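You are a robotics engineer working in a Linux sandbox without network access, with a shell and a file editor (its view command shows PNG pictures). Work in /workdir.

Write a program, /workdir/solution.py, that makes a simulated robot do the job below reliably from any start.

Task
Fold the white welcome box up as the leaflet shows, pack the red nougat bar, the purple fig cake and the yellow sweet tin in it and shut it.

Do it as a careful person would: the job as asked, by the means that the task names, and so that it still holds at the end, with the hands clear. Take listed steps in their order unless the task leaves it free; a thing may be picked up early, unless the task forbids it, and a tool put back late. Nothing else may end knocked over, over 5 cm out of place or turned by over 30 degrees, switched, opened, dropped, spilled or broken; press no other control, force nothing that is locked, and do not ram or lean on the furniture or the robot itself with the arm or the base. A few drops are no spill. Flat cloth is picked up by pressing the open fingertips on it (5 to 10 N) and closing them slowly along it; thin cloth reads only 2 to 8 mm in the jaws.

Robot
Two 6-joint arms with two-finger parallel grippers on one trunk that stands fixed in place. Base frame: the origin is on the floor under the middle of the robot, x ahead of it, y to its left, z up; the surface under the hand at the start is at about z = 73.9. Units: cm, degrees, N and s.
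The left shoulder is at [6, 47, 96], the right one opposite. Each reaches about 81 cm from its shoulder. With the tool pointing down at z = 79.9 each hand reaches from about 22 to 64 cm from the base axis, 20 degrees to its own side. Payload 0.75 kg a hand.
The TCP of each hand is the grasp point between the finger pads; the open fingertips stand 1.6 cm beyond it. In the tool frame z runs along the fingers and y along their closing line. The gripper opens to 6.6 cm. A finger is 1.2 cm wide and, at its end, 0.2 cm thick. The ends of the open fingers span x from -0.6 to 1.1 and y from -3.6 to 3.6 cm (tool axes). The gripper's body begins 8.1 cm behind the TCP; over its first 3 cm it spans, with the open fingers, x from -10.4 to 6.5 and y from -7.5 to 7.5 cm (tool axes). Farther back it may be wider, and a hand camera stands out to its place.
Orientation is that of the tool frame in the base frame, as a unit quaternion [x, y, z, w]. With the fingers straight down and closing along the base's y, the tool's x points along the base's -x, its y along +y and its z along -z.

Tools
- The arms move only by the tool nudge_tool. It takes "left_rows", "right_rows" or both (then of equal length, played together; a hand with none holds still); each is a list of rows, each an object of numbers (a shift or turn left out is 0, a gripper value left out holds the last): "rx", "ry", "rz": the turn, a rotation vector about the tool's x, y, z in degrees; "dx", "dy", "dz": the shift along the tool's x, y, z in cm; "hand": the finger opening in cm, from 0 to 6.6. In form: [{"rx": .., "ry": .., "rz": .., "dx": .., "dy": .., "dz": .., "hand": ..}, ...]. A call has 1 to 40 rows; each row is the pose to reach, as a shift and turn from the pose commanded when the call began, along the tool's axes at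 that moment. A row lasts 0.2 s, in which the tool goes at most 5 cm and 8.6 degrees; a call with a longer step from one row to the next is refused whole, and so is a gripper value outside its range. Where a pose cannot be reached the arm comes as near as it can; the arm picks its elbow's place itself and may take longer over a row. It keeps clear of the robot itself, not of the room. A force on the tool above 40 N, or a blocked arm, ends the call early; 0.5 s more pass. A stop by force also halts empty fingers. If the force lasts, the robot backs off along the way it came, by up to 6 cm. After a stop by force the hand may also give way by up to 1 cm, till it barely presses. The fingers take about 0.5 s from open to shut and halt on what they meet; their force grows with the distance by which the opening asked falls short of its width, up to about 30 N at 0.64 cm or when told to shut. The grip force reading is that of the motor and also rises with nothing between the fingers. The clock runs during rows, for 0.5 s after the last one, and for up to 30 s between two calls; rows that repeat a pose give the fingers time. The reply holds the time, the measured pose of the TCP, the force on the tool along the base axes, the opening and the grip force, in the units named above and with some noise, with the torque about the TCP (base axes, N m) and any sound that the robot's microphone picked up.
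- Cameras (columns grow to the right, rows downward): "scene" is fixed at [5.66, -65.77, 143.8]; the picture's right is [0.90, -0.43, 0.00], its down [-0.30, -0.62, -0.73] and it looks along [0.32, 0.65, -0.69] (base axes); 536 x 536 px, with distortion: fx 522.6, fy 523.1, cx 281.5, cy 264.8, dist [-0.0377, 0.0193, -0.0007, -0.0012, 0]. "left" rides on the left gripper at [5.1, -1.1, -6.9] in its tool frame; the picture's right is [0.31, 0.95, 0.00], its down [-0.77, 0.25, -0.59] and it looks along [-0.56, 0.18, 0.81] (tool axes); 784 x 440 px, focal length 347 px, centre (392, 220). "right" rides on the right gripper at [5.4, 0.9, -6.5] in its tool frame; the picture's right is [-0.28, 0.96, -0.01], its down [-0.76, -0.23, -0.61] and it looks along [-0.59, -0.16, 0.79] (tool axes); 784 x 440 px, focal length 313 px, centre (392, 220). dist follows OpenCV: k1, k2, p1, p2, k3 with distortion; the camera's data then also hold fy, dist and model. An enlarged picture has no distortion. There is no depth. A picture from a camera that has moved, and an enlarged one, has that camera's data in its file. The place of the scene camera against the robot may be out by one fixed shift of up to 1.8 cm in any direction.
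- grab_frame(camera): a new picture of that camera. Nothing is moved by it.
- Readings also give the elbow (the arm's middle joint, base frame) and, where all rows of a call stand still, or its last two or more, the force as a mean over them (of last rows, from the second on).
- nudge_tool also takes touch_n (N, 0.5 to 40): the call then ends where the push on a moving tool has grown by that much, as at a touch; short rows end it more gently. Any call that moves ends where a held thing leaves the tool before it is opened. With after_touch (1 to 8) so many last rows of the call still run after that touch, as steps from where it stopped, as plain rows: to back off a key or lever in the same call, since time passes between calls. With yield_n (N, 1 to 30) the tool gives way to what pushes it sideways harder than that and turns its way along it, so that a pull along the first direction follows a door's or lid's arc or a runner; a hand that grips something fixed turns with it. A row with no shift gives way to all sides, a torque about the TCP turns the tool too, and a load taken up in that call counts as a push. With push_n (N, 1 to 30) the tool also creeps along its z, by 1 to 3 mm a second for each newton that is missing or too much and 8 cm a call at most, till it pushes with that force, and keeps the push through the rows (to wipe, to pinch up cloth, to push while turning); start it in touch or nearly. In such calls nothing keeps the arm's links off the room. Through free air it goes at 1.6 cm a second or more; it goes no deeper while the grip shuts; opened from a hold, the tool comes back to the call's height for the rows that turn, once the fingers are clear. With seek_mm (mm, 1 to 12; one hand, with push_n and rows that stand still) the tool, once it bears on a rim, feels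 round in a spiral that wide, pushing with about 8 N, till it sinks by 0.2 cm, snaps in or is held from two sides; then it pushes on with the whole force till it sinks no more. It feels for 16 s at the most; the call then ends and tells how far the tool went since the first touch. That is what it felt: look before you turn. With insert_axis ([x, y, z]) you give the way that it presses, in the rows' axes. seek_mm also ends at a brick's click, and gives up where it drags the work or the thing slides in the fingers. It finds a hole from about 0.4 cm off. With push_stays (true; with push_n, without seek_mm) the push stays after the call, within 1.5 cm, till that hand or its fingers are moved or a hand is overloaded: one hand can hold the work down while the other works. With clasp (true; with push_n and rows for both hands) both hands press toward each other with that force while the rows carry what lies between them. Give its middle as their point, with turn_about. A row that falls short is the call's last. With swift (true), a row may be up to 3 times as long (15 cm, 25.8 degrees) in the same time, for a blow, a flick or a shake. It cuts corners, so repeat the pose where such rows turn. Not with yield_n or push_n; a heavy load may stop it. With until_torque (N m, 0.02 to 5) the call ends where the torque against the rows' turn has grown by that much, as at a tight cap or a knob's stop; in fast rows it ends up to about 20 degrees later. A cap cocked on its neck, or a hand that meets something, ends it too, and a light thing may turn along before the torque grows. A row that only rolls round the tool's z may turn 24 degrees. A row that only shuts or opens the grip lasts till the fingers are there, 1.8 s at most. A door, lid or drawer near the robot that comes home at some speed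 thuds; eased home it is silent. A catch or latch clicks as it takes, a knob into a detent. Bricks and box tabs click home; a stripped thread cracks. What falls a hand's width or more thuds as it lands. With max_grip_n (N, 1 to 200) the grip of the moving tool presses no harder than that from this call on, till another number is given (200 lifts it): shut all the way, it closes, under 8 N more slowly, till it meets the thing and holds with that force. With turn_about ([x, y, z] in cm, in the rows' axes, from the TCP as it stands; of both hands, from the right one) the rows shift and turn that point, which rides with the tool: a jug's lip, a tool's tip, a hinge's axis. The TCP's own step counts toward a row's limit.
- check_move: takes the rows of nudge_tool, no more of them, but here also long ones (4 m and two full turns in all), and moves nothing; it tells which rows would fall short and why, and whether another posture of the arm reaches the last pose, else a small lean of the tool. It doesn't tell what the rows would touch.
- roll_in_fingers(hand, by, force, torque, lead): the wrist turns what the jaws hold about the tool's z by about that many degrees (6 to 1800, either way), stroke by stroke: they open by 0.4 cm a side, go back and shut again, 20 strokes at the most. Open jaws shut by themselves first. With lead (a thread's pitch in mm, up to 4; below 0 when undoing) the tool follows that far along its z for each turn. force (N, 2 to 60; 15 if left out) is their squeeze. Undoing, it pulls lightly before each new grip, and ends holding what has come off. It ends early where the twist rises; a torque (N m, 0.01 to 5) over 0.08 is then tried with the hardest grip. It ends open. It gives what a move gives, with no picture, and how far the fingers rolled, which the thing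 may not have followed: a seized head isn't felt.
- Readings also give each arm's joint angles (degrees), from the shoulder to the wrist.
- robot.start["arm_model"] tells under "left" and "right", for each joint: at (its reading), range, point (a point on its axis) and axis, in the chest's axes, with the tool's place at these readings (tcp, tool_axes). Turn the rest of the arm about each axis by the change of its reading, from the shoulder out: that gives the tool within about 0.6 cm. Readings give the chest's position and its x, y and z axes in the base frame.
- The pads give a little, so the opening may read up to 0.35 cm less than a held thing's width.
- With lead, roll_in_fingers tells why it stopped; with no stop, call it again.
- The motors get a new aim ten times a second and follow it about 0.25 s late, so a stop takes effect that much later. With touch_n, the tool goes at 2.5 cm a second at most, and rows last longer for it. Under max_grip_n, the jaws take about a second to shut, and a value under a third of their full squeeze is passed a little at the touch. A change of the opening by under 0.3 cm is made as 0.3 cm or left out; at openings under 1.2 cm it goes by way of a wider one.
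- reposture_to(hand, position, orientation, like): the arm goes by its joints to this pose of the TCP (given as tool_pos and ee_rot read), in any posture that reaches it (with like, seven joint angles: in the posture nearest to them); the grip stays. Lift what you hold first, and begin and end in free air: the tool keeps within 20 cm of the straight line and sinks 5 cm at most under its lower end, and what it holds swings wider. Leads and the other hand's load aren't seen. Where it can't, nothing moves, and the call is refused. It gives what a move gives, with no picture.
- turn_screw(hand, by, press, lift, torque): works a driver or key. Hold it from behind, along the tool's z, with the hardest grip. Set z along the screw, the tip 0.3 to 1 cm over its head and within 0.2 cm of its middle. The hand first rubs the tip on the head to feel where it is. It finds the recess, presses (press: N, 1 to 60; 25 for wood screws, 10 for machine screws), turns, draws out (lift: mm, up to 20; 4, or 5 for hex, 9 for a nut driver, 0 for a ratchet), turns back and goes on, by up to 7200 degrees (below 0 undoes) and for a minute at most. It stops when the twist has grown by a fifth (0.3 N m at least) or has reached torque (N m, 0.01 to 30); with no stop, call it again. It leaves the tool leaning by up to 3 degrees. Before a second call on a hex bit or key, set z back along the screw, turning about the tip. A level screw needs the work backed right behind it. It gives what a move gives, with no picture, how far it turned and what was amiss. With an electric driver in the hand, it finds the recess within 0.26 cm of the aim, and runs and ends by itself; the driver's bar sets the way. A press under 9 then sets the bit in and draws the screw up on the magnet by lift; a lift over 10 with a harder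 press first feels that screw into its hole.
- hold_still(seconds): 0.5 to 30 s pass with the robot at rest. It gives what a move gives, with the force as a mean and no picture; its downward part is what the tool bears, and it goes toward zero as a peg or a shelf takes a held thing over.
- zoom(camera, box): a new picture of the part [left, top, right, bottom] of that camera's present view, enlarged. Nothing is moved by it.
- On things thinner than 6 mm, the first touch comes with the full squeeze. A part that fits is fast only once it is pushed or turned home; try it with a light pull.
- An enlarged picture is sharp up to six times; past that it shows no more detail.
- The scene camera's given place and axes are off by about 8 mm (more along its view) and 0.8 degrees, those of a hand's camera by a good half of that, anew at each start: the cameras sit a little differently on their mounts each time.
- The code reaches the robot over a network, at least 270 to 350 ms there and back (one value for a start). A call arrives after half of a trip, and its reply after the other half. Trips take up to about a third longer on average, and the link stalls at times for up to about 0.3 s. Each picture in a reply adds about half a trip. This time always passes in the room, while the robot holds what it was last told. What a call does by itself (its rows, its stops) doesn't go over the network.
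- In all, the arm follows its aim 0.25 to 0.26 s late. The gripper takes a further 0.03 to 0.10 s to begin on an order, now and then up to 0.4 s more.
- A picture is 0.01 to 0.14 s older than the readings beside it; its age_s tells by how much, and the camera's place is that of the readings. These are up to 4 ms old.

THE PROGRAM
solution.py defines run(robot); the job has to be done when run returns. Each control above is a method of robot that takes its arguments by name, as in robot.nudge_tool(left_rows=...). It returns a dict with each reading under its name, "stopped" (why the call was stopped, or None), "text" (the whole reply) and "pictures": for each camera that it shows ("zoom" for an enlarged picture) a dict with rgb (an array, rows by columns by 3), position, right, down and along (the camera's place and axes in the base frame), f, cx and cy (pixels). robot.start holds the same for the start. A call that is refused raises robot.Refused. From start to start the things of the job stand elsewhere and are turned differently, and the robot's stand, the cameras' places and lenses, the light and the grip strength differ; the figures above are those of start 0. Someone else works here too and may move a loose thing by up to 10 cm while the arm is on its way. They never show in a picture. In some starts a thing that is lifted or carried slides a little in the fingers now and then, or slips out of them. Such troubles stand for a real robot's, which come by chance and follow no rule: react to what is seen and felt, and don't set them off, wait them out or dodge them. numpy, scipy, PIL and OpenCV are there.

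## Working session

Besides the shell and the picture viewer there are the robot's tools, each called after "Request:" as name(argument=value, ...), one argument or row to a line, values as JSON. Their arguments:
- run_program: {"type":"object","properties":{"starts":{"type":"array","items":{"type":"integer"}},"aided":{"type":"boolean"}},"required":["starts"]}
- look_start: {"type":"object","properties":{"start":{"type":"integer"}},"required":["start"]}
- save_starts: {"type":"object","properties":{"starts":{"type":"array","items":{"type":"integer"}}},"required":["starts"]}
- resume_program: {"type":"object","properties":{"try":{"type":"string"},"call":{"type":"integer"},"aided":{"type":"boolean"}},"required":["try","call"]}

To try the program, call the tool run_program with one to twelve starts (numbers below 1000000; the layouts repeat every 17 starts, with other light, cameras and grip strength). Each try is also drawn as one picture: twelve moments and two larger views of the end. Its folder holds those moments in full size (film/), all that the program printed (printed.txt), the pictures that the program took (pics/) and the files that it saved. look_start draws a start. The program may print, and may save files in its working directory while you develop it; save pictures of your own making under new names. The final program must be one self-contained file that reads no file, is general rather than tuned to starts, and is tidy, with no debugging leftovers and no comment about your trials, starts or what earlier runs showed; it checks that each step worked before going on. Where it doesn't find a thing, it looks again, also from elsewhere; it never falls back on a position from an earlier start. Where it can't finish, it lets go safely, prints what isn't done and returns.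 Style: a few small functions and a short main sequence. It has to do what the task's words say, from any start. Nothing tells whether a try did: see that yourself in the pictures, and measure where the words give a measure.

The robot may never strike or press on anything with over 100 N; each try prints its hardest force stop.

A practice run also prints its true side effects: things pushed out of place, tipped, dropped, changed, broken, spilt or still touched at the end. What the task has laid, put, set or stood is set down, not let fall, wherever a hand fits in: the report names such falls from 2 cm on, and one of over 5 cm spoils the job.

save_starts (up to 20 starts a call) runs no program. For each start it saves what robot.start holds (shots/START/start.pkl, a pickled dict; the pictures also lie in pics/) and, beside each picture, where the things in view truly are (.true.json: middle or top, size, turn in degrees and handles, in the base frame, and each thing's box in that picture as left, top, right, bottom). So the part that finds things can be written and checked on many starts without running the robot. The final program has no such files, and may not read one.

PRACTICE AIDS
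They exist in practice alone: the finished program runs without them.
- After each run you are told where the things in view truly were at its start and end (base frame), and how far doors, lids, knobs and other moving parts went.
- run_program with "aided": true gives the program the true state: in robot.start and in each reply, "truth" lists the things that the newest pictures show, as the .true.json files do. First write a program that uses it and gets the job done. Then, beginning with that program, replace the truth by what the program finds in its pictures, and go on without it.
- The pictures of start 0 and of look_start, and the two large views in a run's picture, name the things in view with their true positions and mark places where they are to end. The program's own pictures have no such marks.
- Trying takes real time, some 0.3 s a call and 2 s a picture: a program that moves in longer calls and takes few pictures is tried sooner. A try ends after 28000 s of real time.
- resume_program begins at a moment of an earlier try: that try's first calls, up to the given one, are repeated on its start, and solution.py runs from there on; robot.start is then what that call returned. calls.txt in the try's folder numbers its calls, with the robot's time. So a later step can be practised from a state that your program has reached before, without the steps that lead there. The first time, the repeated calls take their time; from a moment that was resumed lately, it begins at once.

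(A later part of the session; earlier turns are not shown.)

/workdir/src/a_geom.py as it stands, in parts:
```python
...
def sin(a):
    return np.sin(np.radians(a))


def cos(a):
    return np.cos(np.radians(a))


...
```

```bash
cd /workdir && W=150 my/lg.sh 071_start0 | head -80; cat my/lg.sh; cat my/dev.py
```

```text
new place [27.48 -4.83 77.18]
tip right [0.49 0.15 -1.33] [-0.05 -0.2 0.04 0.17]
tip left [0.05 -0.05 -0.37] [-0.04 0.15 0.05 -0.17]
take purple fig cake [50.09 8.18] [-0.06 -0.04 -0.1] -> [44. 30.91]
gripped 4.76 3.3 [0.23 0.14 -0.22]
take yellow sweet tin [39.98 20.69] [0.07 -0.36 -0.12] -> [39.5 38.5]
gripped 5.26 6.7 [0.04 0.04 -0.12]
 see #67 0.92 [29.76 -6.] -29.4 err [0.5 -0.1] 
 !! out of reach right ["row 5 (row 5: the arm would meet the robot's body; short by 0.7 cm and 1.0 degrees)"]
 !! out of reach right ["row 7 (row 7: the arm would meet the robot's body; short by 1.3 cm and 1.0 degrees)"]
 !! out of reach right ["row 1 (row 1: the arm would meet the robot's body; short by 0.8 cm and 1.0 degrees)"]
 see #86 0.08 [36.64 -13.15] 0.8 err [10. -5.5] 
 see #86 0.84 [27.09 -7.64] -28.4 err [0.5 0.1] 
 !! out of reach right ["row 7 (row 7: the arm would meet the robot's body; short by 2.0 cm and 0.0 degrees)"]
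 !! out of reach right ["row 1 (row 1: the arm would meet the robot's body; short by 0.5 cm and 0.0 degrees)"]
 see #98 0.09 [36.49 -9.7] -1.9 err [10.6 -1.9] 
 see #98 0.89 [26.4 -7.71] -29.5 err [0.5 0.1] 
 !! out of reach right ["row 7 (row 7: the arm would meet the robot's body; short by 2.2 cm and 0.0 degrees)"]
 !! out of reach right ["row 1 (row 1: the arm would meet the robot's body; short by 0.5 cm and 0.0 degrees)"]
 see #110 0.09 [36.56 -8.3] -2.0 err [11.1 -0.7] 
 see #110 0.87 [25.95 -7.52] -30.6 err [0.5 0.1] 
 !! out of reach right ["row 7 (row 7: the arm would meet the robot's body; short by 2.1 cm and 0.0 degrees)"]
 !! out of reach right ["row 1 (row 1: the arm would meet the robot's body; short by 0.5 cm and 0.0 degrees)"]
 see #122 0.09 [36.64 -7.57] -3.1 err [11.6 -0.4] 
 see #122 0.92 [25.47 -7.12] -32.3 err [0.5 0.1] 
 !! out of reach right ["row 8 (row 8: the arm would meet the robot's body; short by 1.9 cm and 0.0 degrees)"]
 !! out of reach right ["row 1 (row 1: the arm would meet the robot's body; short by 0.5 cm and 0.0 degrees)"]
 see #134 0.08 [36.62 -7.58] -3.3 err [11.8 -0.5] 
 see #134 0.89 [25.25 -6.92] -33.6 err [0.4 0.2] 
 !! out of reach right ["row 8 (row 8: the arm would meet the robot's body; short by 2.2 cm and 0.0 degrees)"]
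 !! out of reach right ["row 1 (row 1: the arm would meet the robot's body; short by 0.4 cm and 0.0 degrees)"]
 see #146 0.11 [36.64 -10.96] -2.3 err [12.4 -4.1] 
 see #146 0.94 [24.77 -6.72] -35.3 err [0.6 0.2] 
 try: main(SPY)
 stages(robot,0,7)
 if first==0: rig=Rig(robot); box=get_ready(rig); checkpoint(0,(rig,box)); first=1
 place(rig, box, 34, -10)
 raise Failed('the box cannot be slid into place')
<run_path>.Failed: the box cannot be slid into place

#!/bin/bash
# lg.sh RUNDIR [from-pattern] : compact log
grep -v '^~' /workdir/runs/$1/log.txt | sed -n "/${2:-.}/,\$p" | grep -v '^ *File\|~~~\|^Traceback' | sed 's/  */ /g; s/frontE/fE/g; s/backE/bE/g; s/side/s/g; s/front=/F=/g; s/top=/T=/g; s/inner=/I=/g; s/the force on the tool passed its limit.*/40N/; s/\[ /[/g; s/ \]/]/g' | cut -c1-${W:-170}
# ---- development harness
import sys, pickle, base64, time, zlib, traceback
np.set_printoptions(precision=2,suppress=True,linewidth=220)
TRUE_NAMES={'front wall':'front','wall top':'top','inner wall':'inner','back wall':'back','lid':'lid','lid flap':'flap','left side':'side+','right side':'side-','left front ear':'front ear+','right front ear':'front ear-','left back ear':'back ear+','right back ear':'back ear-','left lid wing':'wing+','right lid wing':'wing-'}
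def log(*a):
    with open('log.txt','a') as f: print(*a,file=f)
class Spy:
    def __init__(s,robot,n=0): s._r=robot; s.n=n; s.start=robot.start; s.Refused=robot.Refused; s.truth=robot.start.get('truth'); s.scene=robot.start.get('pictures',{}).get('scene'); s.t=0
    def __getattr__(s,k):
        def f(**kw):
            r=getattr(s._r,k)(**kw); s.n+=1; s.truth=r.get('truth',s.truth); s.t=r.get('time',s.t)
            for x in r.get('truth') or []:
                if x['name'] in ('tennis ball','blue trinket dish','box leaflet'):
                    c,n=THINGS.get(x['name'],(x['centre'],0))
                    if norm(np.subtract(c,x['centre']))>.25: log('   !! MOVED',x['name'],n,c,s.n,x['centre'])
                    THINGS[x['name']]=x['centre'],s.n
            for l in r['text'].split('\n'):
                if any(w in l for w in ('sound','heard','click','thud','stopped')): log('   !!',s.n,l[:200])
            return r
        return f
def truth(quiet=False):
    if not SPY.truth: return {}
    t={x['name'][18:]:x for x in SPY.truth if x['name'].startswith('white')}; b=t.get('',{})
    f={TRUE_NAMES[n]:x['now'] for n,x in t.items() if n in TRUE_NAMES}
    if not quiet: log('   TRUTH #%d %.0fs'%(SPY.n,SPY.t),b.get('centre'),wrap(b.get('yaw',180)-180),b.get('tilt'),' '.join('%s=%.0f'%(n.replace(' ear','E'),f[n]) for n in NAMES if abs(f.get(n,0))>0.9))
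    return f
def show(rig,B=np.eye(4),hands=HANDS):
    for h in hands:
        a=rig.arms[h]; T=inv(B)@a.tip_pose(); log('  ',h[0],'tip',T[:3,3],'err',(T-inv(B)@a.tip_pose(a.goal))[:3,3],'F',rig.reply[h+'_contact_force'],'w',a.width,'q',np.round(a.q).astype(int))
def zoom(p,half=16):
    c=SPY.scene; d=np.asarray(p)-c['position']; z=d@c['along']
    u=c['cx']+c['f']*(d@c['right'])/z; v=c['cy']+c['f']*(d@c['down'])/z; k=c['f']*half/z
    return SPY.zoom(camera='scene',box=[int(max(0,u-k)),int(max(0,v-k)),int(min(536,u+k)),int(min(536,v+k))])
class _P(pickle.Pickler):
    def persistent_id(s,o):
        if o is SPY: return 'SPY'
        if isinstance(o,type) and globals().get(o.__name__) is o and o.__module__==Rig.__module__: return o.__name__
class _U(pickle.Unpickler):
    def persistent_load(s,k): return globals()[k]
def checkpoint(name,state):
    with open(f'ck_{name}.pkl','wb') as f: _P(f).dump((SPY.n,{k:v for k,v in SPY.scene.items() if k!='rgb'},state))
    log('CHECKPOINT',name,'call',SPY.n,'time',SPY.t)
def restore():
    import io
    S=SPY.start
    def miss(c):
        A=c[2][0].arms
        if 'left_tool_pos' in S: return sum(norm(a.tool[:3,3]-S[h+'_tool_pos']) for h,a in A.items())
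        return sum(norm(A[h].tool@A[h].mount-camera_pose(p)) for h,p in S['pictures'].items() if h in A)
    SPY.n,SPY.scene,state=min((_U(io.BytesIO(zlib.decompress(base64.b64decode(c)))).load() for c in CK),key=miss); log('restored',SPY.n); return state
def run(robot):
    global SPY
    SPY=Spy(robot)
    try: main(SPY)
    except Exception: log(traceback.format_exc()[-900:])
def keep(hand,picture,T):
    with open('views.txt','a') as f: print(SPY.n,hand,picture['f'],*picture['position'],*T[:3].ravel(),file=f)
DRY=False; PEEK=True; THINGS={}
def things():
    return {x['name']:x for x in SPY.truth or []}
def peek(rig,hand,*names):
    if DRY or not SPY.truth or not PEEK: return ''
    rig.view(hand); t=truth(1)
    return ' '.join('%s=%.0f'%(n.replace(' ear','E'),t[n]) for n in names if n in t)
def seen(box,share,loose):
    t=truth(1); b=things().get('white welcome box'); f=sys._getframe(1).f_locals
    if not f['far']:
        with open('tracks.pkl','ab') as o: pickle.dump((SPY.n,len(f['views']),f['before'],f['groups'],t,b),o)
    log('  see #%d %.2f'%(SPY.n,share),box.T[:2,3],'%.1f'%rotvec(box.T)[2],'err %s'%np.round(box.T[:2,3]-b['centre'][:2],1) if b else '',
        ' '.join('%s=%.0f%s'%(n.replace(' ear','E'),box.folds[n],'/%.0f'%t[n] if n in t and abs(t[n]-box.folds[n])>2 else '') for n in box.folds if n in loose or abs(t.get(n,box.folds[n])-box.folds[n])>6))
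def residuals(sv):
    for h,arm in sv.rig.arms.items():
        r=[]
        for a,q,place,camera,_ in sv.views:
            if a is arm and place==len(sv.places)-1:
                A=sv.blank@camera@inv(arm.mount)@pose(p=arm.tip); B=arm.tip_pose(q); r.append([*(A-B)[:3,3],norm(rotvec(inv(A)@B))])
        if r: log('resid',h,len(r),np.sqrt(np.mean(np.square(r),0)),arm.errors[:6])
def stages(robot,first,last):
    if first==0: rig=Rig(robot); box=get_ready(rig); checkpoint(0,(rig,box)); first=1
    else: rig,box=restore()
    for i in range(first,last+1):
        STEPS[i-1][1](rig,box); checkpoint(i,(rig,box))
def servo(a):
    if not DRY:
        with open('servo.txt','a') as f: print(SPY.n,int(a.name=='right'),*np.round(np.r_[a.goal,a.q-a.goal,a.direction,(a.tip_pose()-a.target)[:3,3]],3),file=f)
def rejoin(robot,rig,n,hands=HANDS):
    """take up the arms' state after a resume at call n"""
    SPY.n=n; rig.read(robot.start)
    for h in hands:
        a=rig.arms[h]; a.grip=a.width; rig.anchor(a,a.aim_at(a.q,np.zeros(3)))
def st(rig,box,tag='',names=('front','top','inner','side+','side-','front ear+','front ear-','back ear+','back ear-'),hand='left'):
    if DRY: return
    o=[]
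    for h,a in rig.arms.items(): o+=[h[0],(inv(box.T)@(a.tip_pose()-a.target))[:3,3],np.round(rig.reply[h+'_contact_force']).astype(int),a.width]
    p=peek(rig,hand,*names); b=things().get('white welcome box',{})
    log(tag,p,b.get('centre'),wrap(b.get('yaw',180)-180),*o)
```

```bash
cd /workdir && for s in 8 3 2 4 9; do echo "== $s"; W=150 my/lg.sh 071_start$s | grep -E 'STOPPED|stopped|packed|CHECKPOINT 7|MOVED|out of reach|thud'; done
```

```text
== 8
 !! 238 stopped in row 20 (right hand): the held thing left the tool; the commanded pose is now the measured one
 !! 240 stopped (right hand): the held thing left the tool; the commanded pose is now the measured one
 !! 247 stopped in row 20 (right hand): the held thing left the tool; the commanded pose is now the measured one
 !! 437 stopped in row 4 (left hand): the held thing left the tool; the commanded pose is now the measured one
packed red nougat bar 0.41
 !! 645 stopped in row 5 (left hand): the held thing left the tool; the commanded pose is now the measured one
packed purple fig cake 30.01
packed purple fig cake 26.28
 !! 680 stopped in row 6 (left hand): the held thing left the tool; the commanded pose is now the measured one
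packed purple fig cake 26.19
packed purple fig cake 0.19
packed yellow sweet tin 0.39
CHECKPOINT 7 call 755 time 1816.3
== 3
 !! 230 stopped in row 20 (right hand): the held thing left the tool; the commanded pose is now the measured one
 !! 285 stopped in row 22 (right hand): the held thing left the tool; the commanded pose is now the measured one
 !! 572 stopped in row 2 (left hand): 40N
 !! STOPPED 
 rig.move(**{hand: [Key(T, 4, spee Stopped('stopped in row 2 (left hand): 40N
packed red nougat bar 0.12
packed purple fig cake 0.03
packed yellow sweet tin 0.2
CHECKPOINT 7 call 665 time 1666.9
== 2
 !! 193 stopped in row 23 (right hand): the held thing left the tool; the commanded pose is now the measured one
 !! 424 stopped in row 4 (left hand): the held thing left the tool; the commanded pose is now the measured one
packed red nougat bar 0.48
packed purple fig cake 0.53
packed yellow sweet tin 0.39
CHECKPOINT 7 call 711 time 1711.6
== 4
 !! 70 stopped in row 8 (left hand): the held thing left the tool; the commanded pose is now the measured one
 !! 259 stopped in row 16 (right hand): 40N
 !! STOPPED 
 !! 414 stopped in row 4 (left hand): the held thing left the tool; the commanded pose is now the measured one
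 !! 418 stopped in row 4 (left hand): the held thing left the tool; the commanded pose is now the measured one
 !! 471 stopped in row 2 (left hand): the held thing left the tool; the commanded pose is now the measured one
 !! 474 stopped in row 2 (left hand): the held thing left the tool; the commanded pose is now the measured one
 !! out of reach right ["row 23 (row 23: the arm would meet the robot's body; short by 0.5 cm and 1.0 degrees)"]
packed red nougat bar 0.43
packed purple fig cake 0.29
packed yellow sweet tin 0.23
CHECKPOINT 7 call 746 time 1769.0
== 9
 !! 61 stopped in row 7 (left hand): 40N
 !! 243 stopped in row 20 (right hand): the held thing left the tool; the commanded pose is now the measured one
 !! 259 stopped in row 20 (right hand): the held thing left the tool; the commanded pose is now the measured one
 !! 307 stopped in row 19 (right hand): the held thing left the tool; the commanded pose is now the measured one
 !! 323 stopped in row 21 (right hand): the held thing left the tool; the commanded pose is now the measured one
 !! 444 stopped in row 4 (left hand): the held thing left the tool; the commanded pose is now the measured one
packed red nougat bar 0.2
packed purple fig cake 0.35
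packed yellow sweet tin 0.39
CHECKPOINT 7 call 692 time 1667.1
```

```bash
cd /workdir && W=150 my/lg.sh 071_start12 'CHECKPOINT 2' | head -42;  W=150 my/lg.sh 071_start10 'CHECKPOINT 2' | head -22
```

```text
CHECKPOINT 2 call 363 time 853.1
 see #369 0.83 [34.96 -11.17] -0.4 err [0.9 -0.2] 
 see #386 0.71 [34.92 -10.95] -0.1 err [0.9 -0.] F=46 T=22/15 I=16/26 s+=79 fE+=87 s-=78 fE-=93/88
 see #392 0.87 [35.07 -4.21] 0.8 err [1. -0.2] T=21/15 I=15/26
roll F=63 T=16 I=27 s+=92 s-=92 fE+=89 fE-=89 bE+=69 bE-=83 [33.9, -4.0, 73.5] 1.0 l [-0.03 -0.11 0.01] [-6 5 2] 6.28 r [0.22 -0.44 -0.26] [-5 -6 25] 
roll F=89 T=20 I=33 s+=92 s-=92 fE+=90 fE-=90 bE+=69 bE-=83 [34.0, -4.0, 73.5] 1.0 l [-0.07 0.03 -0.21] [-6 7 3] 6.56 r [0.23 -0.44 -0.26] [-6 -6 25] 
roll F=90 T=26 I=41 s+=92 s-=92 fE+=90 fE-=90 bE+=69 bE-=83 [34.0, -4.0, 73.5] 1.0 l [-0.05 -0. 0.06] [-6 6 6] 6.58 r [0.24 -0.44 -0.26] [-6 -4 26] 3.
roll F=90 T=36 I=54 s+=92 s-=92 fE+=90 fE-=90 bE+=69 bE-=83 [34.0, -4.0, 73.5] 1.0 l [-0.04 -0.07 -0.05] [-8 7 7] 5.8 r [0.24 -0.44 -0.26] [-6 -6 26] 
roll F=90 T=47 I=58 s+=92 s-=92 fE+=90 fE-=90 bE+=69 bE-=83 [34.0, -4.0, 73.5] 1.0 l [0.13 -0.26 0.19] [-2 2 6] 5.04 r [0.24 -0.43 -0.26] [-6 -5 25] 3
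roll F=90 T=51 I=74 s+=92 s-=92 fE+=90 fE-=90 bE+=69 bE-=84 [34.0, -4.0, 73.5] 1.0 l [0.25 -0.09 0.36] [-6 6 6] 3.83 r [0.25 -0.42 -0.25] [-6 -5 26] 3
 !! 411 stopped in row 4 (left hand): the held thing left the tool; the commanded pose is now the measured one
roll F=90 T=52 I=99 s+=92 s-=92 fE+=90 fE-=90 bE+=70 bE-=85 [34.0, -4.0, 73.5] 0.0 l [0.3 0.05 0.21] [-4 4 4] 2.47 r [0.29 -0.3 -0.24] [-6 -5 27] 3.78
 !! 415 stopped in row 4 (left hand): the held thing left the tool; the commanded pose is now the measured one
rolled F=90 T=51 I=118 s+=92 s-=92 fE+=90 fE-=90 bE+=70 bE-=85 [34.0, -4.0, 73.5] 1.0 l [0.3 0.08 0.03] [-8 10 2] 1.46 r [0.3 -0.28 -0.26] [-7 -6 25] 
squeeze F=91 T=58 I=122 s+=91 s-=92 fE+=90 fE-=90 bE+=67 bE-=86 [34.0, -4.1, 73.5] 0.0 l [0.19 0.21 -0.07] [10 -13 -6] 0.84 r [0.3 -0.28 -0.32] [-5 -4
press F=90 T=60 I=119 s+=91 s-=92 fE+=90 fE-=90 bE+=69 bE-=68 [34.0, -4.1, 73.5] 1.0 l [0.17 0.2 0.12] [3 -2 4] 0.84 r [0. -0.01 0.17] [1 0 26] 0.0
let go F=90 T=68 I=95 s+=88 s-=92 fE+=90 fE-=90 bE+=69 bE-=68 [34.0, -4.1, 73.5] 1.0 l [0.09 0.07 0.] [-4 6 2] 3.05 r [0.01 -0.05 0.11] [2 5 24] 0.0
 see #439 0.74 [34.44 -4.26] -0.2 err [0.9 -0.2] F=54/52 T=45/37 I=61/71 s+=79 fE+=87 bE+=86/83 s-=82 fE-=87 bE-=87/84
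roll F=61 T=41 I=78 s+=91 s-=92 fE+=88 fE-=89 bE+=89 bE-=86 [33.9, -4.0, 73.5] 0.0 l [0.11 0.06 -0.06] [-6 6 5] 5.0 r [-0.01 -0.06 -0.13] [-8 -6 27] 4
roll F=72 T=25 I=92 s+=92 s-=92 fE+=116 fE-=89 bE+=93 bE-=86 [34.3, -4.3, 73.5] -2.0 l [0.94 0.22 1.47] [-12 17 22] 4.23 r [0.17 -0.17 -0.19] [-7 -5 2
roll F=76 T=16 I=100 s+=92 s-=92 fE+=117 fE-=89 bE+=93 bE-=86 [34.3, -4.3, 73.5] -2.0 l [0.96 -0.03 1.65] [-10 13 20] 4.16 r [0.19 -0.17 -0.19] [-6 -6
roll F=78 T=14 I=101 s+=92 s-=92 fE+=118 fE-=89 bE+=93 bE-=86 [34.4, -4.3, 73.5] -2.0 l [0.99 -0.25 1.85] [-10 14 21] 4.13 r [0.2 -0.18 -0.19] [-6 -5 
roll F=79 T=11 I=103 s+=92 s-=92 fE+=119 fE-=89 bE+=93 bE-=86 [34.4, -4.3, 73.5] -2.0 l [1.02 -0.42 2.06] [-10 13 20] 4.11 r [0.21 -0.18 -0.19] [-7 -5
roll F=81 T=6 I=107 s+=92 s-=92 fE+=119 fE-=89 bE+=93 bE-=86 [34.4, -4.3, 73.5] -2.0 l [1.01 -0.68 2.26] [-10 12 21] 4.08 r [0.22 -0.18 -0.19] [-5 -5 
roll F=83 T=3 I=109 s+=92 s-=92 fE+=119 fE-=89 bE+=93 bE-=86 [34.4, -4.3, 73.5] -2.0 l [1.01 -0.94 2.34] [-7 10 19] 4.07 r [0.24 -0.18 -0.19] [-6 -5 2
rolled F=84 T=2 I=109 s+=92 s-=92 fE+=119 fE-=90 bE+=93 bE-=87 [34.4, -4.3, 73.5] -2.0 l [1.02 -1.19 2.46] [-6 8 19] 4.11 r [0.24 -0.18 -0.18] [-6 -4 
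 !! STOPPED 
 roll_front(rig, box)
 raise Stopped('the inner wall is caught')
<run_p Stopped('the inner wall is caught')
 see #470 0.71 [35.89 -4.59] -1.3 err [0.9 -0.2] F=51 T=52/23 I=40/71 s+=79 fE+=85/87 bE+=89/86 s-=82 fE-=87 bE-=81/78
roll F=66 T=28 I=80 s+=91 s-=92 fE+=89 fE-=89 bE+=91 bE-=83 [35.7, -4.3, 73.5] -1.0 l [0.1 0.03 -0.03] [-8 6 4] 4.93 r [0.13 -0.17 -0.19] [-8 -5 26] 4
roll F=73 T=28 I=94 s+=92 s-=92 fE+=98 fE-=89 bE+=90 bE-=83 [35.8, -4.4, 73.5] -1.0 l [0.6 0.31 0.43] [-10 10 11] 4.54 r [0.18 -0.16 -0.2] [-10 -7 28]
roll F=76 T=16 I=106 s+=92 s-=92 fE+=98 fE-=89 bE+=90 bE-=84 [35.8, -4.4, 73.5] -1.0 l [0.67 0.18 0.63] [-10 11 12] 4.31 r [0.2 -0.16 -0.21] [-10 -7 2
roll F=79 T=10 I=113 s+=92 s-=92 fE+=98 fE-=89 bE+=90 bE-=84 [35.8, -4.4, 73.5] -2.0 l [0.72 0.02 0.87] [-8 9 12] 4.12 r [0.13 -0.12 -0.28] [-7 -4 26]
roll F=81 T=7 I=116 s+=92 s-=92 fE+=97 fE-=89 bE+=90 bE-=84 [35.8, -4.4, 73.5] -2.0 l [0.76 -0.13 1.08] [-8 9 12] 3.97 r [0.15 -0.12 -0.29] [-7 -4 26]
roll F=83 T=7 I=118 s+=92 s-=92 fE+=97 fE-=89 bE+=91 bE-=84 [35.8, -4.4, 73.5] -2.0 l [0.76 -0.29 1.23] [-8 9 13] 3.77 r [0.15 -0.12 -0.29] [-6 -4 26]
roll F=86 T=5 I=122 s+=92 s-=92 fE+=97 fE-=90 bE+=91 bE-=84 [35.9, -4.4, 73.5] -2.0 l [0.78 -0.51 1.27] [-6 7 12] 3.55 r [0.17 -0.12 -0.28] [-7 -4 26]
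rolled F=89 T=30 I=121 s+=92 s-=92 fE+=91 fE-=90 bE+=91 bE-=85 [35.9, -4.5, 73.5] -2.0 l [0.73 -0.66 1.11] [-5 6 7] 3.11 r [0.15 -0.11 -0.28] [-6 -4 2
squeeze F=91 T=57 I=122 s+=92 s-=92 fE+=90 fE-=90 bE+=87 bE-=85 [35.9, -4.5, 73.5] -2.0 l [0.31 0.22 -0.13] [10 -11 -2] 0.84 r [0.18 -0.1 -0.31] [-6 -
press F=90 T=61 I=119 s+=92 s-=92 fE+=90 fE-=90 bE+=77 bE-=68 [36.0, -4.5, 73.5] -1.0 l [0.33 0.24 0.05] [-3 5 4] 0.84 r [0.07 -0.16 0.16] [0 -1 27] 0
let go F=90 T=67 I=96 s+=92 s-=92 fE+=90 fE-=90 bE+=77 bE-=68 [36.0, -4.5, 73.5] -1.0 l [0.09 0.02 -0.07] [-9 9 2] 3.05 r [0.06 -0.19 0.1] [0 0 26] 0.
CHECKPOINT 2 call 400 time 967.9
 see #406 0.83 [34.79 -11.01] 0.8 err [0.8 -0.3] 
 see #423 0.67 [34.77 -10.88] 1.5 err [0.9 -0.2] F=47 T=23/15 I=15/26 s+=79 fE+=88 s-=77 fE-=97/91
 see #429 0.85 [35.04 -4.04] 3.0 err [0.8 -0.2] T=23/15 I=14/26
roll F=64 T=16 I=26 s+=92 s-=92 fE+=89 fE-=91 bE+=76 bE-=87 [33.9, -3.8, 73.2] 3.0 l [-0.22 -0.13 0.07] [-6 6 3] 6.29 r [0.5 -0.61 -0.36] [-5 -4 20] 3
roll F=89 T=20 I=32 s+=92 s-=92 fE+=90 fE-=91 bE+=76 bE-=87 [33.9, -3.8, 73.2] 3.0 l [-0.07 0.03 -0.12] [-6 7 5] 6.56 r [0.51 -0.6 -0.36] [-5 -4 21] 3
roll F=90 T=27 I=42 s+=92 s-=92 fE+=90 fE-=91 bE+=76 bE-=87 [33.9, -3.8, 73.2] 3.0 l [-0.07 -0.08 -0.01] [-5 5 6] 6.6 r [0.51 -0.6 -0.36] [-4 -3 19] 3
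roll F=90 T=35 I=54 s+=92 s-=92 fE+=90 fE-=91 bE+=76 bE-=87 [33.9, -3.8, 73.2] 3.0 l [-0.1 -0.05 0.13] [-4 4 7] 5.78 r [0.51 -0.6 -0.36] [-5 -3 20] 3.
roll F=90 T=48 I=58 s+=92 s-=92 fE+=90 fE-=91 bE+=76 bE-=87 [33.9, -3.8, 73.2] 3.0 l [0.07 -0.26 0.25] [-2 1 6] 5.03 r [0.51 -0.6 -0.36] [-5 -4 21] 3.
roll F=88 T=55 I=73 s+=92 s-=92 fE+=90 fE-=91 bE+=76 bE-=87 [33.9, -3.8, 73.2] 3.0 l [0.14 -0.07 0.31] [-8 6 6] 3.84 r [0.52 -0.59 -0.36] [-5 -2 19] 3
roll F=89 T=55 I=96 s+=92 s-=92 fE+=90 fE-=91 bE+=76 bE-=87 [33.9, -3.8, 73.2] 3.0 l [0.16 -0.01 0.19] [-8 8 6] 2.48 r [0.54 -0.58 -0.36] [-5 -3 21] 3
 !! 450 stopped in row 4 (left hand): the held thing left the tool; the commanded pose is now the measured one
rolled F=90 T=55 I=115 s+=92 s-=92 fE+=90 fE-=90 bE+=77 bE-=88 [33.9, -3.8, 73.2] 3.0 l [0.16 -0.01 -0.01] [-7 10 2] 1.46 r [0.54 -0.5 -0.34] [-5 -4 2
squeeze F=91 T=58 I=122 s+=92 s-=92 fE+=90 fE-=90 bE+=78 bE-=89 [34.0, -3.9, 73.3] 2.0 l [0.29 0.02 0.01] [10 -12 -7] 0.85 r [0.56 -0.48 -0.42] [-3 -2
press F=90 T=66 I=114 s+=92 s-=92 fE+=90 fE-=90 bE+=69 bE-=74 [33.7, -3.8, 73.2] 1.0 l [0.12 0.09 -0.02] [-6 8 4] 0.88 r [-0.04 -0.28 0.02] [-3 -6 24]
let go F=90 T=68 I=96 s+=92 s-=92 fE+=90 fE-=90 bE+=69 bE-=74 [33.7, -3.8, 73.2] 1.0 l [0.09 -0.03 -0.12] [-7 9 2] 2.99 r [-0.04 -0.28 -0.] [-3 -6 25]
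 see #474 0.71 [34.25 -3.44] 2.0 err [0.8 -0.2] F=55/52 T=47/38 I=58/70 s+=79 fE+=86 bE+=90/86 s-=81 fE-=87 bE-=89/86
roll F=62 T=42 I=78 s+=89 s-=92 fE+=88 fE-=89 bE+=93 bE-=92 [33.4, -3.1, 73.2] 2.0 l [0.15 0.05 -0.03] [-6 7 5] 4.9 r [0.24 -0.15 0.] [-5 -4 24] 3.6
roll F=78 T=29 I=91 s+=92 s-=92 fE+=104 fE-=89 bE+=92 bE-=93 [33.6, -3.4, 73.2] 1.0 l [0.63 -0.12 1.18] [-11 12 17] 3.94 r [0.53 -0.34 -0.12] [-3 -4 2
roll F=81 T=22 I=98 s+=92 s-=92 fE+=104 fE-=89 bE+=92 bE-=93 [33.7, -3.4, 73.2] 0.0 l [0.65 -0.35 1.35] [-4 7 18] 3.84 r [0.54 -0.34 -0.12] [-4 -4 24]
roll F=83 T=17 I=103 s+=92 s-=92 fE+=104 fE-=89 bE+=92 bE-=93 [33.7, -3.4, 73.2] 0.0 l [0.67 -0.51 1.46] [-9 10 18] 3.74 r [0.55 -0.34 -0.12] [-3 -3 2
roll F=84 T=16 I=104 s+=92 s-=92 fE+=103 fE-=90 bE+=92 bE-=93 [33.7, -3.4, 73.2] 0.0 l [0.67 -0.67 1.58] [-7 7 16] 3.67 r [0.55 -0.34 -0.12] [-3 -3 23
```

```bash
cd /workdir && for s in 8 3 2 4 9; do echo "== $s"; W=400 my/lg.sh 071_start$s 'CHECKPOINT 2' | sed '/CHECKPOINT 3/,$d' | grep -v 'held thing' | sed 's/s+=.*\] [-0-9.]* l / l /; s/ r \[.*//' | cut -c1-90 | grep -v '^ see' ; done
```

```text
== 8
CHECKPOINT 2 call 389 time 931.6
roll F=64 T=30 I=1  l [-0.09 -0.09 -0.03] [-7 6 1] 5.96
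roll F=89 T=40 I=3  l [-0.2 -0.07 -0.01] [-6 8 3] 6.27
roll F=90 T=53 I=7  l [-0.21 -0.2 0.03] [-7 7 6] 6.58
roll F=90 T=68 I=10  l [-0.17 -0.13 0.1] [-7 6 6] 6.1
roll F=90 T=74 I=26  l [-0.03 -0.07 0.29] [-7 7 9] 5.07
roll F=90 T=91 I=28  l [0.24 -0.01 0.32] [-5 4 6] 3.98
roll F=90 T=98 I=45  l [0.34 0. 0.32] [-2 1 4] 2.66
rolled F=90 T=98 I=59  l [0.39 -0.13 0.47] [-8 10 5] 1.85
squeeze F=89 T=81 I=86  l [0.34 -0.26 0.45] [11 -13 -2] 1.76
squeeze F=89 T=79 I=89  l [0.33 -0.23 0.43] [10 -12 -2] 1.68
squeeze F=89 T=77 I=92  l [0.34 -0.18 0.43] [8 -12 -2] 1.62
squeeze F=89 T=76 I=94  l [0.34 -0.16 0.42] [10 -10 -3] 1.57
squeeze F=90 T=70 I=110  l [0.39 0.11 0.28] [13 -14 -4] 0.84
 !! 457 heard: click, click
press F=90 T=87 I=94  l [0.18 0.01 0.12] [-5 7 5] 0.9
let go F=90 T=90 I=89  l [0.11 0.09 -0.05] [-9 12 2] 3.0
press F=90 T=90 I=89  l [-0.05 0.05 -0.08] [9 -6 0] 6.61
== 3
CHECKPOINT 2 call 355 time 872.0
roll F=65 T=31 I=1  l [-0.11 -0.09 -0.03] [-8 6 3] 5.9
roll F=90 T=41 I=4  l [-0.2 -0.02 -0.22] [-7 9 4] 6.48
roll F=90 T=54 I=7  l [-0.22 -0.06 -0.02] [-6 6 5] 6.48
roll F=90 T=70 I=10  l [-0.09 -0.05 -0.06] [-7 8 6] 6.01
roll F=90 T=89 I=9  l [-0.02 -0. 0.02] [-5 4 6] 5.11
roll F=90 T=98 I=17  l [0.3 -0.01 0.34] [-7 5 6] 4.0
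roll F=90 T=98 I=41  l [0.38 0.02 0.4] [-8 8 6] 2.74
rolled F=90 T=98 I=59  l [0.38 -0.14 0.49] [-7 10 4] 1.87
squeeze F=89 T=82 I=85  l [0.31 -0.16 0.32] [12 -15 -4] 1.8
squeeze F=89 T=80 I=87  l [0.3 -0.15 0.3] [12 -14 -4] 1.76
squeeze F=89 T=80 I=88  l [0.29 -0.13 0.29] [11 -12 -4] 1.73
squeeze F=89 T=79 I=89  l [0.29 -0.12 0.28] [10 -13 -4] 1.73
squeeze F=90 T=71 I=109  l [0.34 0.18 0.34] [6 -6 -4] 0.83
 !! 419 heard: click, click
press F=90 T=88 I=93  l [-0.02 0.01 0.06] [-5 5 5] 0.9
let go F=90 T=90 I=89  l [0.02 0.07 -0.] [-9 12 2] 2.99
press F=90 T=92 I=87  l [0.02 -0.05 -0.01] [8 -6 1] 6.59
== 2
CHECKPOINT 2 call 376 time 889.1
roll F=63 T=32 I=1  l [-0.03 -0.27 0.01] [-8 7 2] 6.0
roll F=90 T=41 I=3  l [-0.05 -0.14 -0.19] [-5 6 3] 6.57
roll F=90 T=53 I=7  l [-0.04 -0.14 0.08] [-5 6 5] 6.6
roll F=90 T=70 I=12  l [-0.05 -0.06 0.12] [-8 7 7] 6.03
roll F=90 T=83 I=20  l [0.12 -0.1 0.27] [-8 7 8] 5.1
roll F=89 T=91 I=31  l [0.17 -0.26 0.45] [-7 5 7] 3.93
roll F=88 T=94 I=54  l [0.2 -0.13 0.26] [-7 5 4] 2.55
rolled F=89 T=96 I=64  l [0.25 -0.26 0.42] [-8 9 5] 1.83
squeeze F=90 T=71 I=109  l [0.14 -0.11 0.1] [12 -14 -6] 0.81
 !! 436 heard: click, click
press F=90 T=87 I=94  l [-0.05 -0.22 0.04] [-6 6 6] 0.9
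let go F=90 T=91 I=88  l [0.02 -0.18 -0.15] [-10 11 4] 3.0
press F=90 T=91 I=88  l [-0.06 -0.04 -0.11] [7 -6 0] 6.6
== 4
CHECKPOINT 2 call 368 time 861.5
roll F=64 T=31 I=1  l [-0.23 -0.13 0.07] [-7 6 4] 5.97
roll F=90 T=40 I=3  l [-0.27 -0.11 -0.09] [-7 8 4] 6.26
roll F=90 T=53 I=6  l [-0.27 -0.25 0.01] [-8 8 5] 6.58
roll F=90 T=67 I=11  l [-0.26 -0.12 0.09] [-7 6 8] 6.12
roll F=91 T=80 I=19  l [-0.12 -0.1 0.25] [-8 6 10] 5.13
roll F=90 T=96 I=26  l [0.11 -0.02 0.17] [-7 6 5] 3.97
roll F=90 T=98 I=47  l [0.17 -0.03 0.3] [-7 8 6] 2.61
rolled F=89 T=97 I=62  l [0.21 -0.19 0.42] [-10 13 7] 1.86
squeeze F=89 T=90 I=72  l [0.1 -0.46 0.3] [12 -16 -5] 2.15
squeeze F=89 T=88 I=75  l [0.05 -0.4 0.32] [3 -5 -4] 2.06
squeeze F=89 T=87 I=78  l [0.04 -0.37 0.33] [4 -5 -4] 2.0
squeeze F=89 T=85 I=80  l [0.02 -0.34 0.32] [4 -5 -4] 1.97
squeeze F=89 T=84 I=81  l [0.02 -0.32 0.32] [3 -6 -4] 1.94
press F=89 T=82 I=84  l [-0.08 -0.32 0.2] [-2 0 6] 1.91
let go F=89 T=82 I=83  l [0.01 0.07 -0.13] [-6 9 2] 3.02
roll F=65 T=64 I=52  l [0.08 0.14 0.08] [-7 6 5] 4.78
roll F=87 T=45 I=67  l [0.21 -0.34 1.23] [-13 12 20] 3.94
roll F=89 T=36 I=78  l [0.27 -0.46 1.38] [-11 11 20] 3.74
roll F=90 T=27 I=90  l [0.28 -0.53 1.51] [-10 12 18] 3.48
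roll F=90 T=18 I=104  l [0.29 -0.58 1.6] [-12 12 20] 3.22
roll F=91 T=16 I=111  l [0.35 -0.56 1.6] [-10 11 18] 2.87
roll F=89 T=68 I=97  l [0.18 0.05 0.03] [-7 10 4] 1.77
rolled F=89 T=72 I=101  l [0.17 0.06 -0.01] [-9 11 2] 1.36
squeeze F=90 T=69 I=111  l [0.29 -0.01 -0.04] [14 -16 -7] 0.87
 !! 486 heard: click, click
 !! out of reach right ["row 23 (row 23: the arm would meet the robot's body; short by 0.5
press F=90 T=80 I=100  l [-0.08 -0.11 -0.12] [3 -4 7] 0.87
let go F=90 T=80 I=99  l [-0.04 -0.02 -0.11] [-10 12 2] 2.96
press F=91 T=89 I=90  l [-0.02 -0.02 -0.07] [7 -5 -2] 6.58
== 9
CHECKPOINT 2 call 394 time 912.1
roll F=64 T=16 I=24  l [-0.11 -0.25 0.02] [-8 7 3] 6.09
roll F=89 T=22 I=30  l [-0.18 -0.05 -0.05] [-7 9 4] 6.39
roll F=90 T=29 I=40  l [-0.17 -0.13 0.02] [-6 6 5] 6.39
roll F=90 T=38 I=51  l [-0.16 -0.04 0.05] [-8 8 7] 5.82
roll F=90 T=54 I=55  l [-0.18 -0.16 0.19] [-8 6 7] 4.89
roll F=89 T=64 I=63  l [0.07 -0.17 0.28] [-9 7 6] 3.81
roll F=90 T=70 I=80  l [0.13 -0.03 0.23] [-8 8 5] 2.52
rolled F=89 T=72 I=99  l [0.18 0.05 0.1] [-8 11 2] 1.41
squeeze F=90 T=68 I=112  l [0.27 -0.09 0.02] [13 -18 -7] 0.81
 !! 454 heard: click, click
press F=90 T=80 I=101  l [0.04 -0.08 -0.09] [-3 4 3] 0.9
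let go F=90 T=86 I=93  l [0.05 0.02 -0.16] [-10 14 3] 3.0
press F=91 T=89 I=90  l [0.09 -0.32 0.24] [8 -7 -1] 6.6
```

```bash
cd /workdir; python3 - <<'E'
import json,glob,numpy as np
for s in range(17):
    for f in sorted(glob.glob(f'shots/{s}/pics/*scene.true.json')):
        d=json.load(open(f)); d=d if isinstance(d,list) else d.get('things',d)
        for x in d:
            if x['name']=='white welcome box':
                yaw=(x['yaw']-180+180)%360-180; c=x['centre']
                a=np.radians(yaw)
                print(s,c[:2],yaw,'rpin',np.round([c[0]+16*np.sin(a),c[1]-16*np.cos(a)],1),'lpin',np.round([c[0]-16*np.sin(a),c[1]+16*np.cos(a)],1))
E
cat src/g_sweets.py; W=150 my/lg.sh 071_start8 'CHECKPOINT 5' | head -30
```

```text
0 [29.3, -5.9] -29.0 rpin [ 21.5 -19.9] lpin [37.1  8.1]
1 [40.7, -24.0] -18.0 rpin [ 35.8 -39.2] lpin [45.6 -8.8]
2 [43.4, -11.7] -25.0 rpin [ 36.6 -26.2] lpin [50.2  2.8]
3 [31.2, -18.4] -10.0 rpin [ 28.4 -34.2] lpin [34.  -2.6]
4 [36.8, -10.9] 19.0 rpin [ 42. -26.] lpin [31.6  4.2]
5 [44.4, -16.1] 7.0 rpin [ 46.3 -32. ] lpin [42.5 -0.2]
6 [42.3, -12.9] -13.0 rpin [ 38.7 -28.5] lpin [45.9  2.7]
7 [34.7, -16.9] 22.0 rpin [ 40.7 -31.7] lpin [28.7 -2.1]
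8 [42.2, -15.2] -34.0 rpin [ 33.3 -28.5] lpin [51.1 -1.9]
9 [38.2, -10.7] 27.0 rpin [ 45.5 -25. ] lpin [30.9  3.6]
10 [46.7, -20.4] 6.0 rpin [ 48.4 -36.3] lpin [45.  -4.5]
11 [31.9, -5.5] 0.0 rpin [ 31.9 -21.5] lpin [31.9 10.5]
12 [32.3, -22.4] 19.0 rpin [ 37.5 -37.5] lpin [27.1 -7.3]
13 [35.5, -1.2] -18.0 rpin [ 30.6 -16.4] lpin [40.4 14. ]
14 [41.1, -13.3] -3.0 rpin [ 40.3 -29.3] lpin [41.9  2.7]
15 [37.6, -12.7] -15.0 rpin [ 33.5 -28.2] lpin [41.7  2.8]
16 [31.9, -10.9] 1.0 rpin [ 32.2 -26.9] lpin [31.6  5.1]


# ---------------------------------------------------------------- the sweets

class Sweet:
    """A thing to pack: its size, the bounds of its warmth and greenness, and its place in the box."""

    def __init__(self, name, length, width, colour, berth):
        self.name, self.length, self.width, self.colour = name, length, width, colour
        self.berth = pose(rot(z=berth[2]), [*berth[:2], HALF])
        self.turns = range(0, 360, 15 if length == width else 180)
        ring = [(cos(a), sin(a)) for a in self.turns] if length == width else list(product((-1, 1), (-1, 1)))
        self.corners = np.array([(x * length / 2, y * width / 2, z) for x, y in ring for z in (0, 1.95)])

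    def distance(self, A, B):
        """How far the sweet's outline at one pose is from that at another."""
        return norm((apply(A, self.corners)[:, None] - apply(B, self.corners))[..., :2], axis=2).min(1).max()


SWEETS = [Sweet('red nougat bar', 11, 3.8, ((0.5, -3), (3, -0.1)), (0, -3.6, 0)),
          Sweet('purple fig cake', 7, 4.8, ((-3, -3), (0.45, -0.2)), (-2.9, 2.6, 90)),
          Sweet('yellow sweet tin', 5.4, 5.4, ((0.6, 0.15), (3, 3)), (3.3, 2.3, 0))]
LOOKOUTS = [((30, 38, 36), (37, 38)), ((30, 15, 36), (35, 12)), ((41, 21, 34), (55, 16)), ((42, 38, 36), (50, 38)),
            ((28, 26, 36), (30, 26)), ((26, 8, 28), (30, -2)), ((38, 14, 28), (50, 0))]
HAND_CORNERS = [(x, side * y, z) for x, y, z in ((-2.4, 7.5, -9), (1.4, 7.5, -9), (-2.4, 7.5, -11.3), (1.4, 7.5, -11.3),
                                                 (-11, 3.2, -11), (6.5, 2.3, -7.5), (6.5, 2.3, -11.5)) for side in (-1, 1)]
TRUNK_FRONT, WORK_ZONE = 18.3, 25               # the least x for a low hand; the y up to which folding needs the table


def view_from(rig, hand, eye, target, z):
    """A picture taken from a point above the table toward one on it."""
    arm = rig.arms[hand]
    camera = pose(aim(np.subtract([*target, 0], eye), [-1, 0, 0]) @ rot(z=90), eye + z * UP)
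    rig.travel(hand, [camera @ inv(arm.mount) @ pose(p=arm.tip)], OPEN, z + 11)
    return rig.view(hand)


def look_for(rig, sweets, z, lookouts, at_least=1):
    """Look from one place after another until the sweets are found; returns their poses and the views."""
    found, views = {}, []
    for eye, target in lookouts:
        views.append(view_from(rig, 'left', eye, target, z))
        for sweet in sweets:
            T = find_sweet(views[-1], sweet, z)
            if T is not None:
                found[sweet] = shifted(T, (z - T[2, 3]) * UP)
        if len(found) == len(sweets) and len(views) >= at_least:
            return found, views
    raise Failed('the ' + ' and the '.join(s.name for s in sweets if s not in found) + ' cannot be found')


def plan_grip(arm, sweet, at, goals):
    """The most upright poses of the hand in which to take a sweet and to set it down at one of some goals."""
    def workable(poses):
        poses = [T for T in poses if apply(T, HAND_CORNERS)[:, 0].min() > TRUNK_FRONT]
        return [(T, q) for T in poses for q, room in [arm.posture_for([shifted(T, 8 * UP), T])] if room > 8]

    ways = product((0, 12, -12, 24, -24, 35, -35), (0, 10, -10), (0, 12, -12, 24, -24))
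    for lean, tilt, skew in sorted(ways, key=lambda way: np.abs(way) @ [1, 3, 1.5]):
        R = aim(-UP, [1, 0, 0]) @ rot(y=lean) @ rot(x=tilt)
        grip = pose(R, UP + R[:, 2] / R[2, 2] * (0.55 * abs(sin(lean)) + 2.8 * abs(sin(tilt)) - 0.55))
        takes = workable([at @ pose(rot(z=turn + skew)) @ grip for turn in sweet.turns])
        puts = takes and workable([goal @ pose(rot(z=turn)) @ grip for goal in goals for turn in (0, 180)])
        if puts:
            log('~grip', sweet.name, lean, tilt, skew)  # DEV
            take, put = min(product(takes, puts), key=lambda pair: norm(pair[0][1] - pair[1][1]))
            return take[0], put[0]
    raise Failed(f'the {sweet.name} is out of reach')


def move_sweet(rig, sweet, at, goals):
    """Take a sweet gently to one of some poses, unless it has moved, is missed or slips out."""
    arm, height = rig.arms['left'], at[2, 3] + 11
    take, put = plan_grip(arm, sweet, at, goals)
    rig.travel('left', [shifted(take, 5.5 * UP), take], OPEN, height)
    now = find_sweet(rig.view('left'), sweet, at[2, 3], 0.4)
    log('take', sweet.name, at[:2, 3], now is not None and (now - at)[:3, 3], '->', put[:2, 3])  # DEV
    if now is None or sweet.distance(now, at) > 2.2:
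        return
    take = shifted(take, np.clip((now - at)[:3, 3], [-3, -3, -0.25], [3, 3, 0.4]))
    rig.move(speed=1, left=take)
    rig.move(rest=8, options={'max_grip_n': 4.5}, left=Key(take, 0))
    log('gripped', arm.width, rig.reply['left_grip_force'], (arm.tip_pose() - take)[:3, 3])  # DEV
    rig.carrying = True
    for T in (shifted(put, 0.1 * UP), take):    # if the way is barred, it goes back to where it was
        with suppress(Stopped):
            if abs(arm.width - sweet.width) < 0.7:
                rig.travel('left', [shifted(T, 2 * UP), T], 0, height)
                rig.move(speed=0.6, left=T)
            break
    rig.carrying, arm.grip, T = False, arm.width, arm.tip_pose()
    rig.move(options={'max_grip_n': 200}, left=[Key(T, arm.width + 0.9)] * 3 + [shifted(T, 6 * UP)])


def clear_table(rig, z):
    """Set those sweets aside that lie where the box is to be folded."""
    for _ in range(10):
        found, views = look_for(rig, SWEETS, z, LOOKOUTS, 3)
        in_the_way = [s for s in SWEETS if apply(found[s], s.corners)[:, 1].min() < WORK_ZONE - 1 or found[s][0, 3] < 26]
        if not in_the_way:
            return
        sweet, (grid, room) = in_the_way[0], bare_table(views, z)
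        room = np.minimum(np.minimum(room, grid[..., 1] - WORK_ZONE), sweet.length / 3 + 3.3)
        merit = (room - 0.02 * norm(grid[..., :2] - [33, 30], axis=2)) * (abs(grid[..., 0] - 41) < 13)
        spot = grid[np.unravel_index(merit.argmax(), merit.shape)]
        try:
            move_sweet(rig, sweet, found[sweet], [pose(rot(z=turn), spot) for turn in range(0, 180, 30)])
        except Stopped:
            let_go(rig)
    raise Failed('the sweets cannot be set aside')


def pack_sweet(rig, box, sweet):
    lookouts, z = [((box.T[0, 3] - 4, box.T[1, 3] + 7, 24), box.T[:2, 3] + [4, 0])] + LOOKOUTS, box.level(-HALF)
    at = look_for(rig, [sweet], z, lookouts[1:] + lookouts[:1])[0][sweet]

    def stroke():
        look(rig, box, ['left'])
        move_sweet(rig, sweet, at, [box.T @ sweet.berth])

    def packed():
        nonlocal at
        at = look_for(rig, [sweet], z, lookouts)[0][sweet]
        log('packed', sweet.name, round(sweet.distance(at, box.T @ sweet.berth), 2))  # DEV
        return sweet.distance(at, box.T @ sweet.berth) < 1.3

    repeat(rig, stroke, packed, 5, f'the {sweet.name} is not in its place in the box')


def pack(rig, box):
    for sweet in SWEETS:
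        pack_sweet(rig, box, sweet)


CHECKPOINT 5 call 616 time 1499.1
 see #622 0.50 [37.71 -0.72] 1.1 err [0.7 -0.3] 
take red nougat bar [34.97 35.27] [0.15 0.03 -0.17] -> [37.87 -4.32]
gripped 3.72 5.1 [-0.05 0.16 -0.1]
packed red nougat bar 0.41
 see #639 0.49 [37.76 -1.01] 1.0 err [0.8 -0.6] 
take purple fig cake [43.6 30.98] [0.01 0.31 -0.3] -> [34.81 1.53]
gripped 4.68 5.6 [-0.12 0.01 -0.12]
 !! 645 stopped in row 5 (left hand): the held thing left the tool; the commanded pose is now the measured one
packed purple fig cake 30.01
 see #655 0.49 [37.74 -0.79] 1.1 err [0.7 -0.4] 
take purple fig cake [43.71 30.98] [-0.01 0.34 -0.31] -> [34.79 1.76]
gripped 0.03 0.1 [-0.15 -0.1 -0.05]
packed purple fig cake 26.28
 see #674 0.48 [37.75 -0.74] 1.0 err [0.7 -0.3] 
take purple fig cake [34.75 29.06] [0.35 0.07 -0.38] -> [34.8 1.81]
gripped 4.68 5.5 [-0.22 -0.05 -0.11]
 !! 680 stopped in row 6 (left hand): the held thing left the tool; the commanded pose is now the measured one
packed purple fig cake 26.19
 see #696 0.55 [37.77 -0.65] 1.0 err [0.8 -0.3] 
take purple fig cake [34.9 29.01] [0.27 -0.01 -0.34] -> [34.83 1.89]
gripped 4.68 5.8 [-0.18 -0.05 -0.1]
packed purple fig cake 0.19
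 see #712 0.63 [37.77 -0.93] 1.2 err [0.9 -0.5] 
take yellow sweet tin [42.63 39.29] [0.01 -0.12 -0.21] -> [41.02 1.44]
gripped 5.26 6.1 [-0.06 0.14 -0.06]
packed yellow sweet tin 0.39
CHECKPOINT 6 call 723 time 1735.5
 see #727 0.61 [37.73 -0.92] 0.9 err [0.8 -0.4] back=31 lid=2/-1
leaning back=90 lid=66 flap=53 wing+=91 wing-=98 [0.22 -0.18 -0.]
```

```bash
cd /workdir && W=150 my/lg.sh 071_start9 | head -14; sed -n '58,64p' runs/071_start9/calls.txt | cut -c1-250; W=150 my/lg.sh 071_start4 | grep -B4 -A8 '!! 259'; W=150 my/lg.sh 071_start3 | grep -B4 -A8 '!! 572'; grep -h -i 'force' runs/071_start{3,4,9,10}/printed.txt | head; ls runs/071_start9
```

```text
new place [39.7 -12.1 73.04]
tip right [-0.4 -0.12 -0.01] [-0.02 -0.09 0.02 0.08]
tip left [-0.14 -0.18 -0.02] [-0.19 0.75 0.21 -0.83]
take red nougat bar [28.57 28.37] [0.22 0.15 0.07] -> [38. 32.]
gripped 3.75 2.7 [-0.16 0.13 -0.14]
take purple fig cake [34.09 16.97] [-0.93 6.06 -0.36] -> [30. 31.]
take purple fig cake [32.79 24.83] [0.17 -0.24 -0.13] -> [30. 34.]
 !! 61 stopped in row 7 (left hand): 40N
take purple fig cake [32.79 24.8] [0.17 -0.22 -0.14] -> [30.5 34.]
gripped 4.68 6.5 [-0.01 0.14 0.19]
take yellow sweet tin [56.53 16.34] [0.29 0.02 0.14] -> [35.09 41.5]
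gripped 5.31 4.2 [-0.03 -0.01 -0.11]
 see #104 0.88 [38.64 -10.82] 27.6 err [0.4 -0.1] 
 see #120 0.94 [35.49 -10.59] 7.2 err [0.4 -0.1] 
58 121.7 s grab_frame
59 125.7 s nudge_tool
60 126.0 s grab_frame
61 128.7 s nudge_tool
62 129.7 s reposture_to
63 130.8 s reposture_to
64 133.2 s nudge_tool
 see #241 0.96 [34.45 -15.35] -1.0 err [0.2 -0.1] 
over s+ 150 s+=142 2.0 [2.6, -2.0, 16.3]
 see #248 0.95 [33.8 -15.52] -0.7 err [0.1 -0.] s+=77 bE+=-3
 see #254 0.97 [37.36 -14.17] -1.2 err [0.2 -0.1] 
 !! 259 stopped in row 16 (right hand): 40N
 !! STOPPED 
 prise(rig, box, ear, sign * 10.9, 5.66, sign, 14, 0.25 * sign)
 see #266 0.82 [38.94 -8.45] -0.1 err [0.1 -0.1] s-=44 bE-=14/23
 see #272 0.82 [36.78 -15.35] 0.2 err [0.1 -0.] bE-=14/23
over s- 135 s-=0 1.07 [-12.0, -13.9, 24.6]
 see #279 0.96 [37.28 -15.22] -0.1 err [0.1 -0.] s-=0 bE-=23
prise s- [-0.07 -0.01 0.06] w 5.16 6.9 s-=58
 see #287 0.95 [37.78 -15.31] -1.4 err [0.1 -0.] s-=27 bE-=24
 see #550 0.51 [36.57 -4.54] 1.1 err [1. 0.1] flap=54
CHECKPOINT 4 call 550 time 1373.0
 see #559 0.56 [36.59 -1.24] -0.0 err [0.7 -0.] 
lid up back=90 lid=14
 !! 572 stopped in row 2 (left hand): 40N
 !! STOPPED 
 leave_s(rig, box, 'left')
 rig.move(**{hand: [Key(T, 4, spee Stopped('stopped in row 2 (left hand): 40N
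 see #584 0.63 [37.19 -0.66] 2.0 err [0.8 -0.1] back=31 lid=3/-1
CHECKPOINT 5 call 584 time 1460.8
 see #590 0.55 [37.14 -0.7] 1.9 err [0.7 -0.1] 
take red nougat bar [33.81 32.1] [0.04 -0.18 -0.07] -> [37.35 -4.29]
gripped 3.74 3.9 [-0.1 0.09 -0.14]
calls.txt
ck_0.pkl
ck_1.pkl
ck_2.pkl
ck_3.pkl
ck_4.pkl
ck_5.pkl
ck_6.pkl
ck_7.pkl
film
film.png
log.txt
pics
printed.txt
servo.txt
solution.py
tracks.pkl
views.txt
```

```bash
cd /workdir && cat my/v.py; python3 my/v.py runs/071_start9 2 600 60 $(awk '$1>61 && $1<75 {print $1}' runs/071_start9/views.txt | tail -1); grep '~grip\|~feel' runs/071_start9/log.txt; cat src/d_see.py | sed -n '/def find_fingertips/,/^def /p'
```

```text
"""v.py RUNDIR cols width call.. : montage of the views of some calls"""
import sys
exec(open('/workdir/my/env.py').read())
from PIL import ImageDraw
V={v[0]:v for v in loadviews(sys.argv[1])}; ims=[]
for c in map(int,sys.argv[4:]):
    i=Image.open(V[c][2]).convert('RGB'); ImageDraw.Draw(i).text((5,5),f'{c} {V[c][1]}',fill=(255,0,0),font_size=24); ims.append(i)
mont(ims,int(sys.argv[2]),int(sys.argv[3]))
~grip red nougat bar 0 0 0
~grip purple fig cake 0 0 0
~grip purple fig cake 0 0 0
~grip purple fig cake 0 0 0
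~grip yellow sweet tin 12 0 0
~feel right 0.19
~feel right -0.0
~feel right -0.0
~feel left 0.1
~feel left 0.0
~feel left 0.0
~feel right 0.22
~feel right 0.01
~feel right 0.0
~grip red nougat bar 24 0 0
~grip purple fig cake 0 0 0
~grip yellow sweet tin 0 0 0
```

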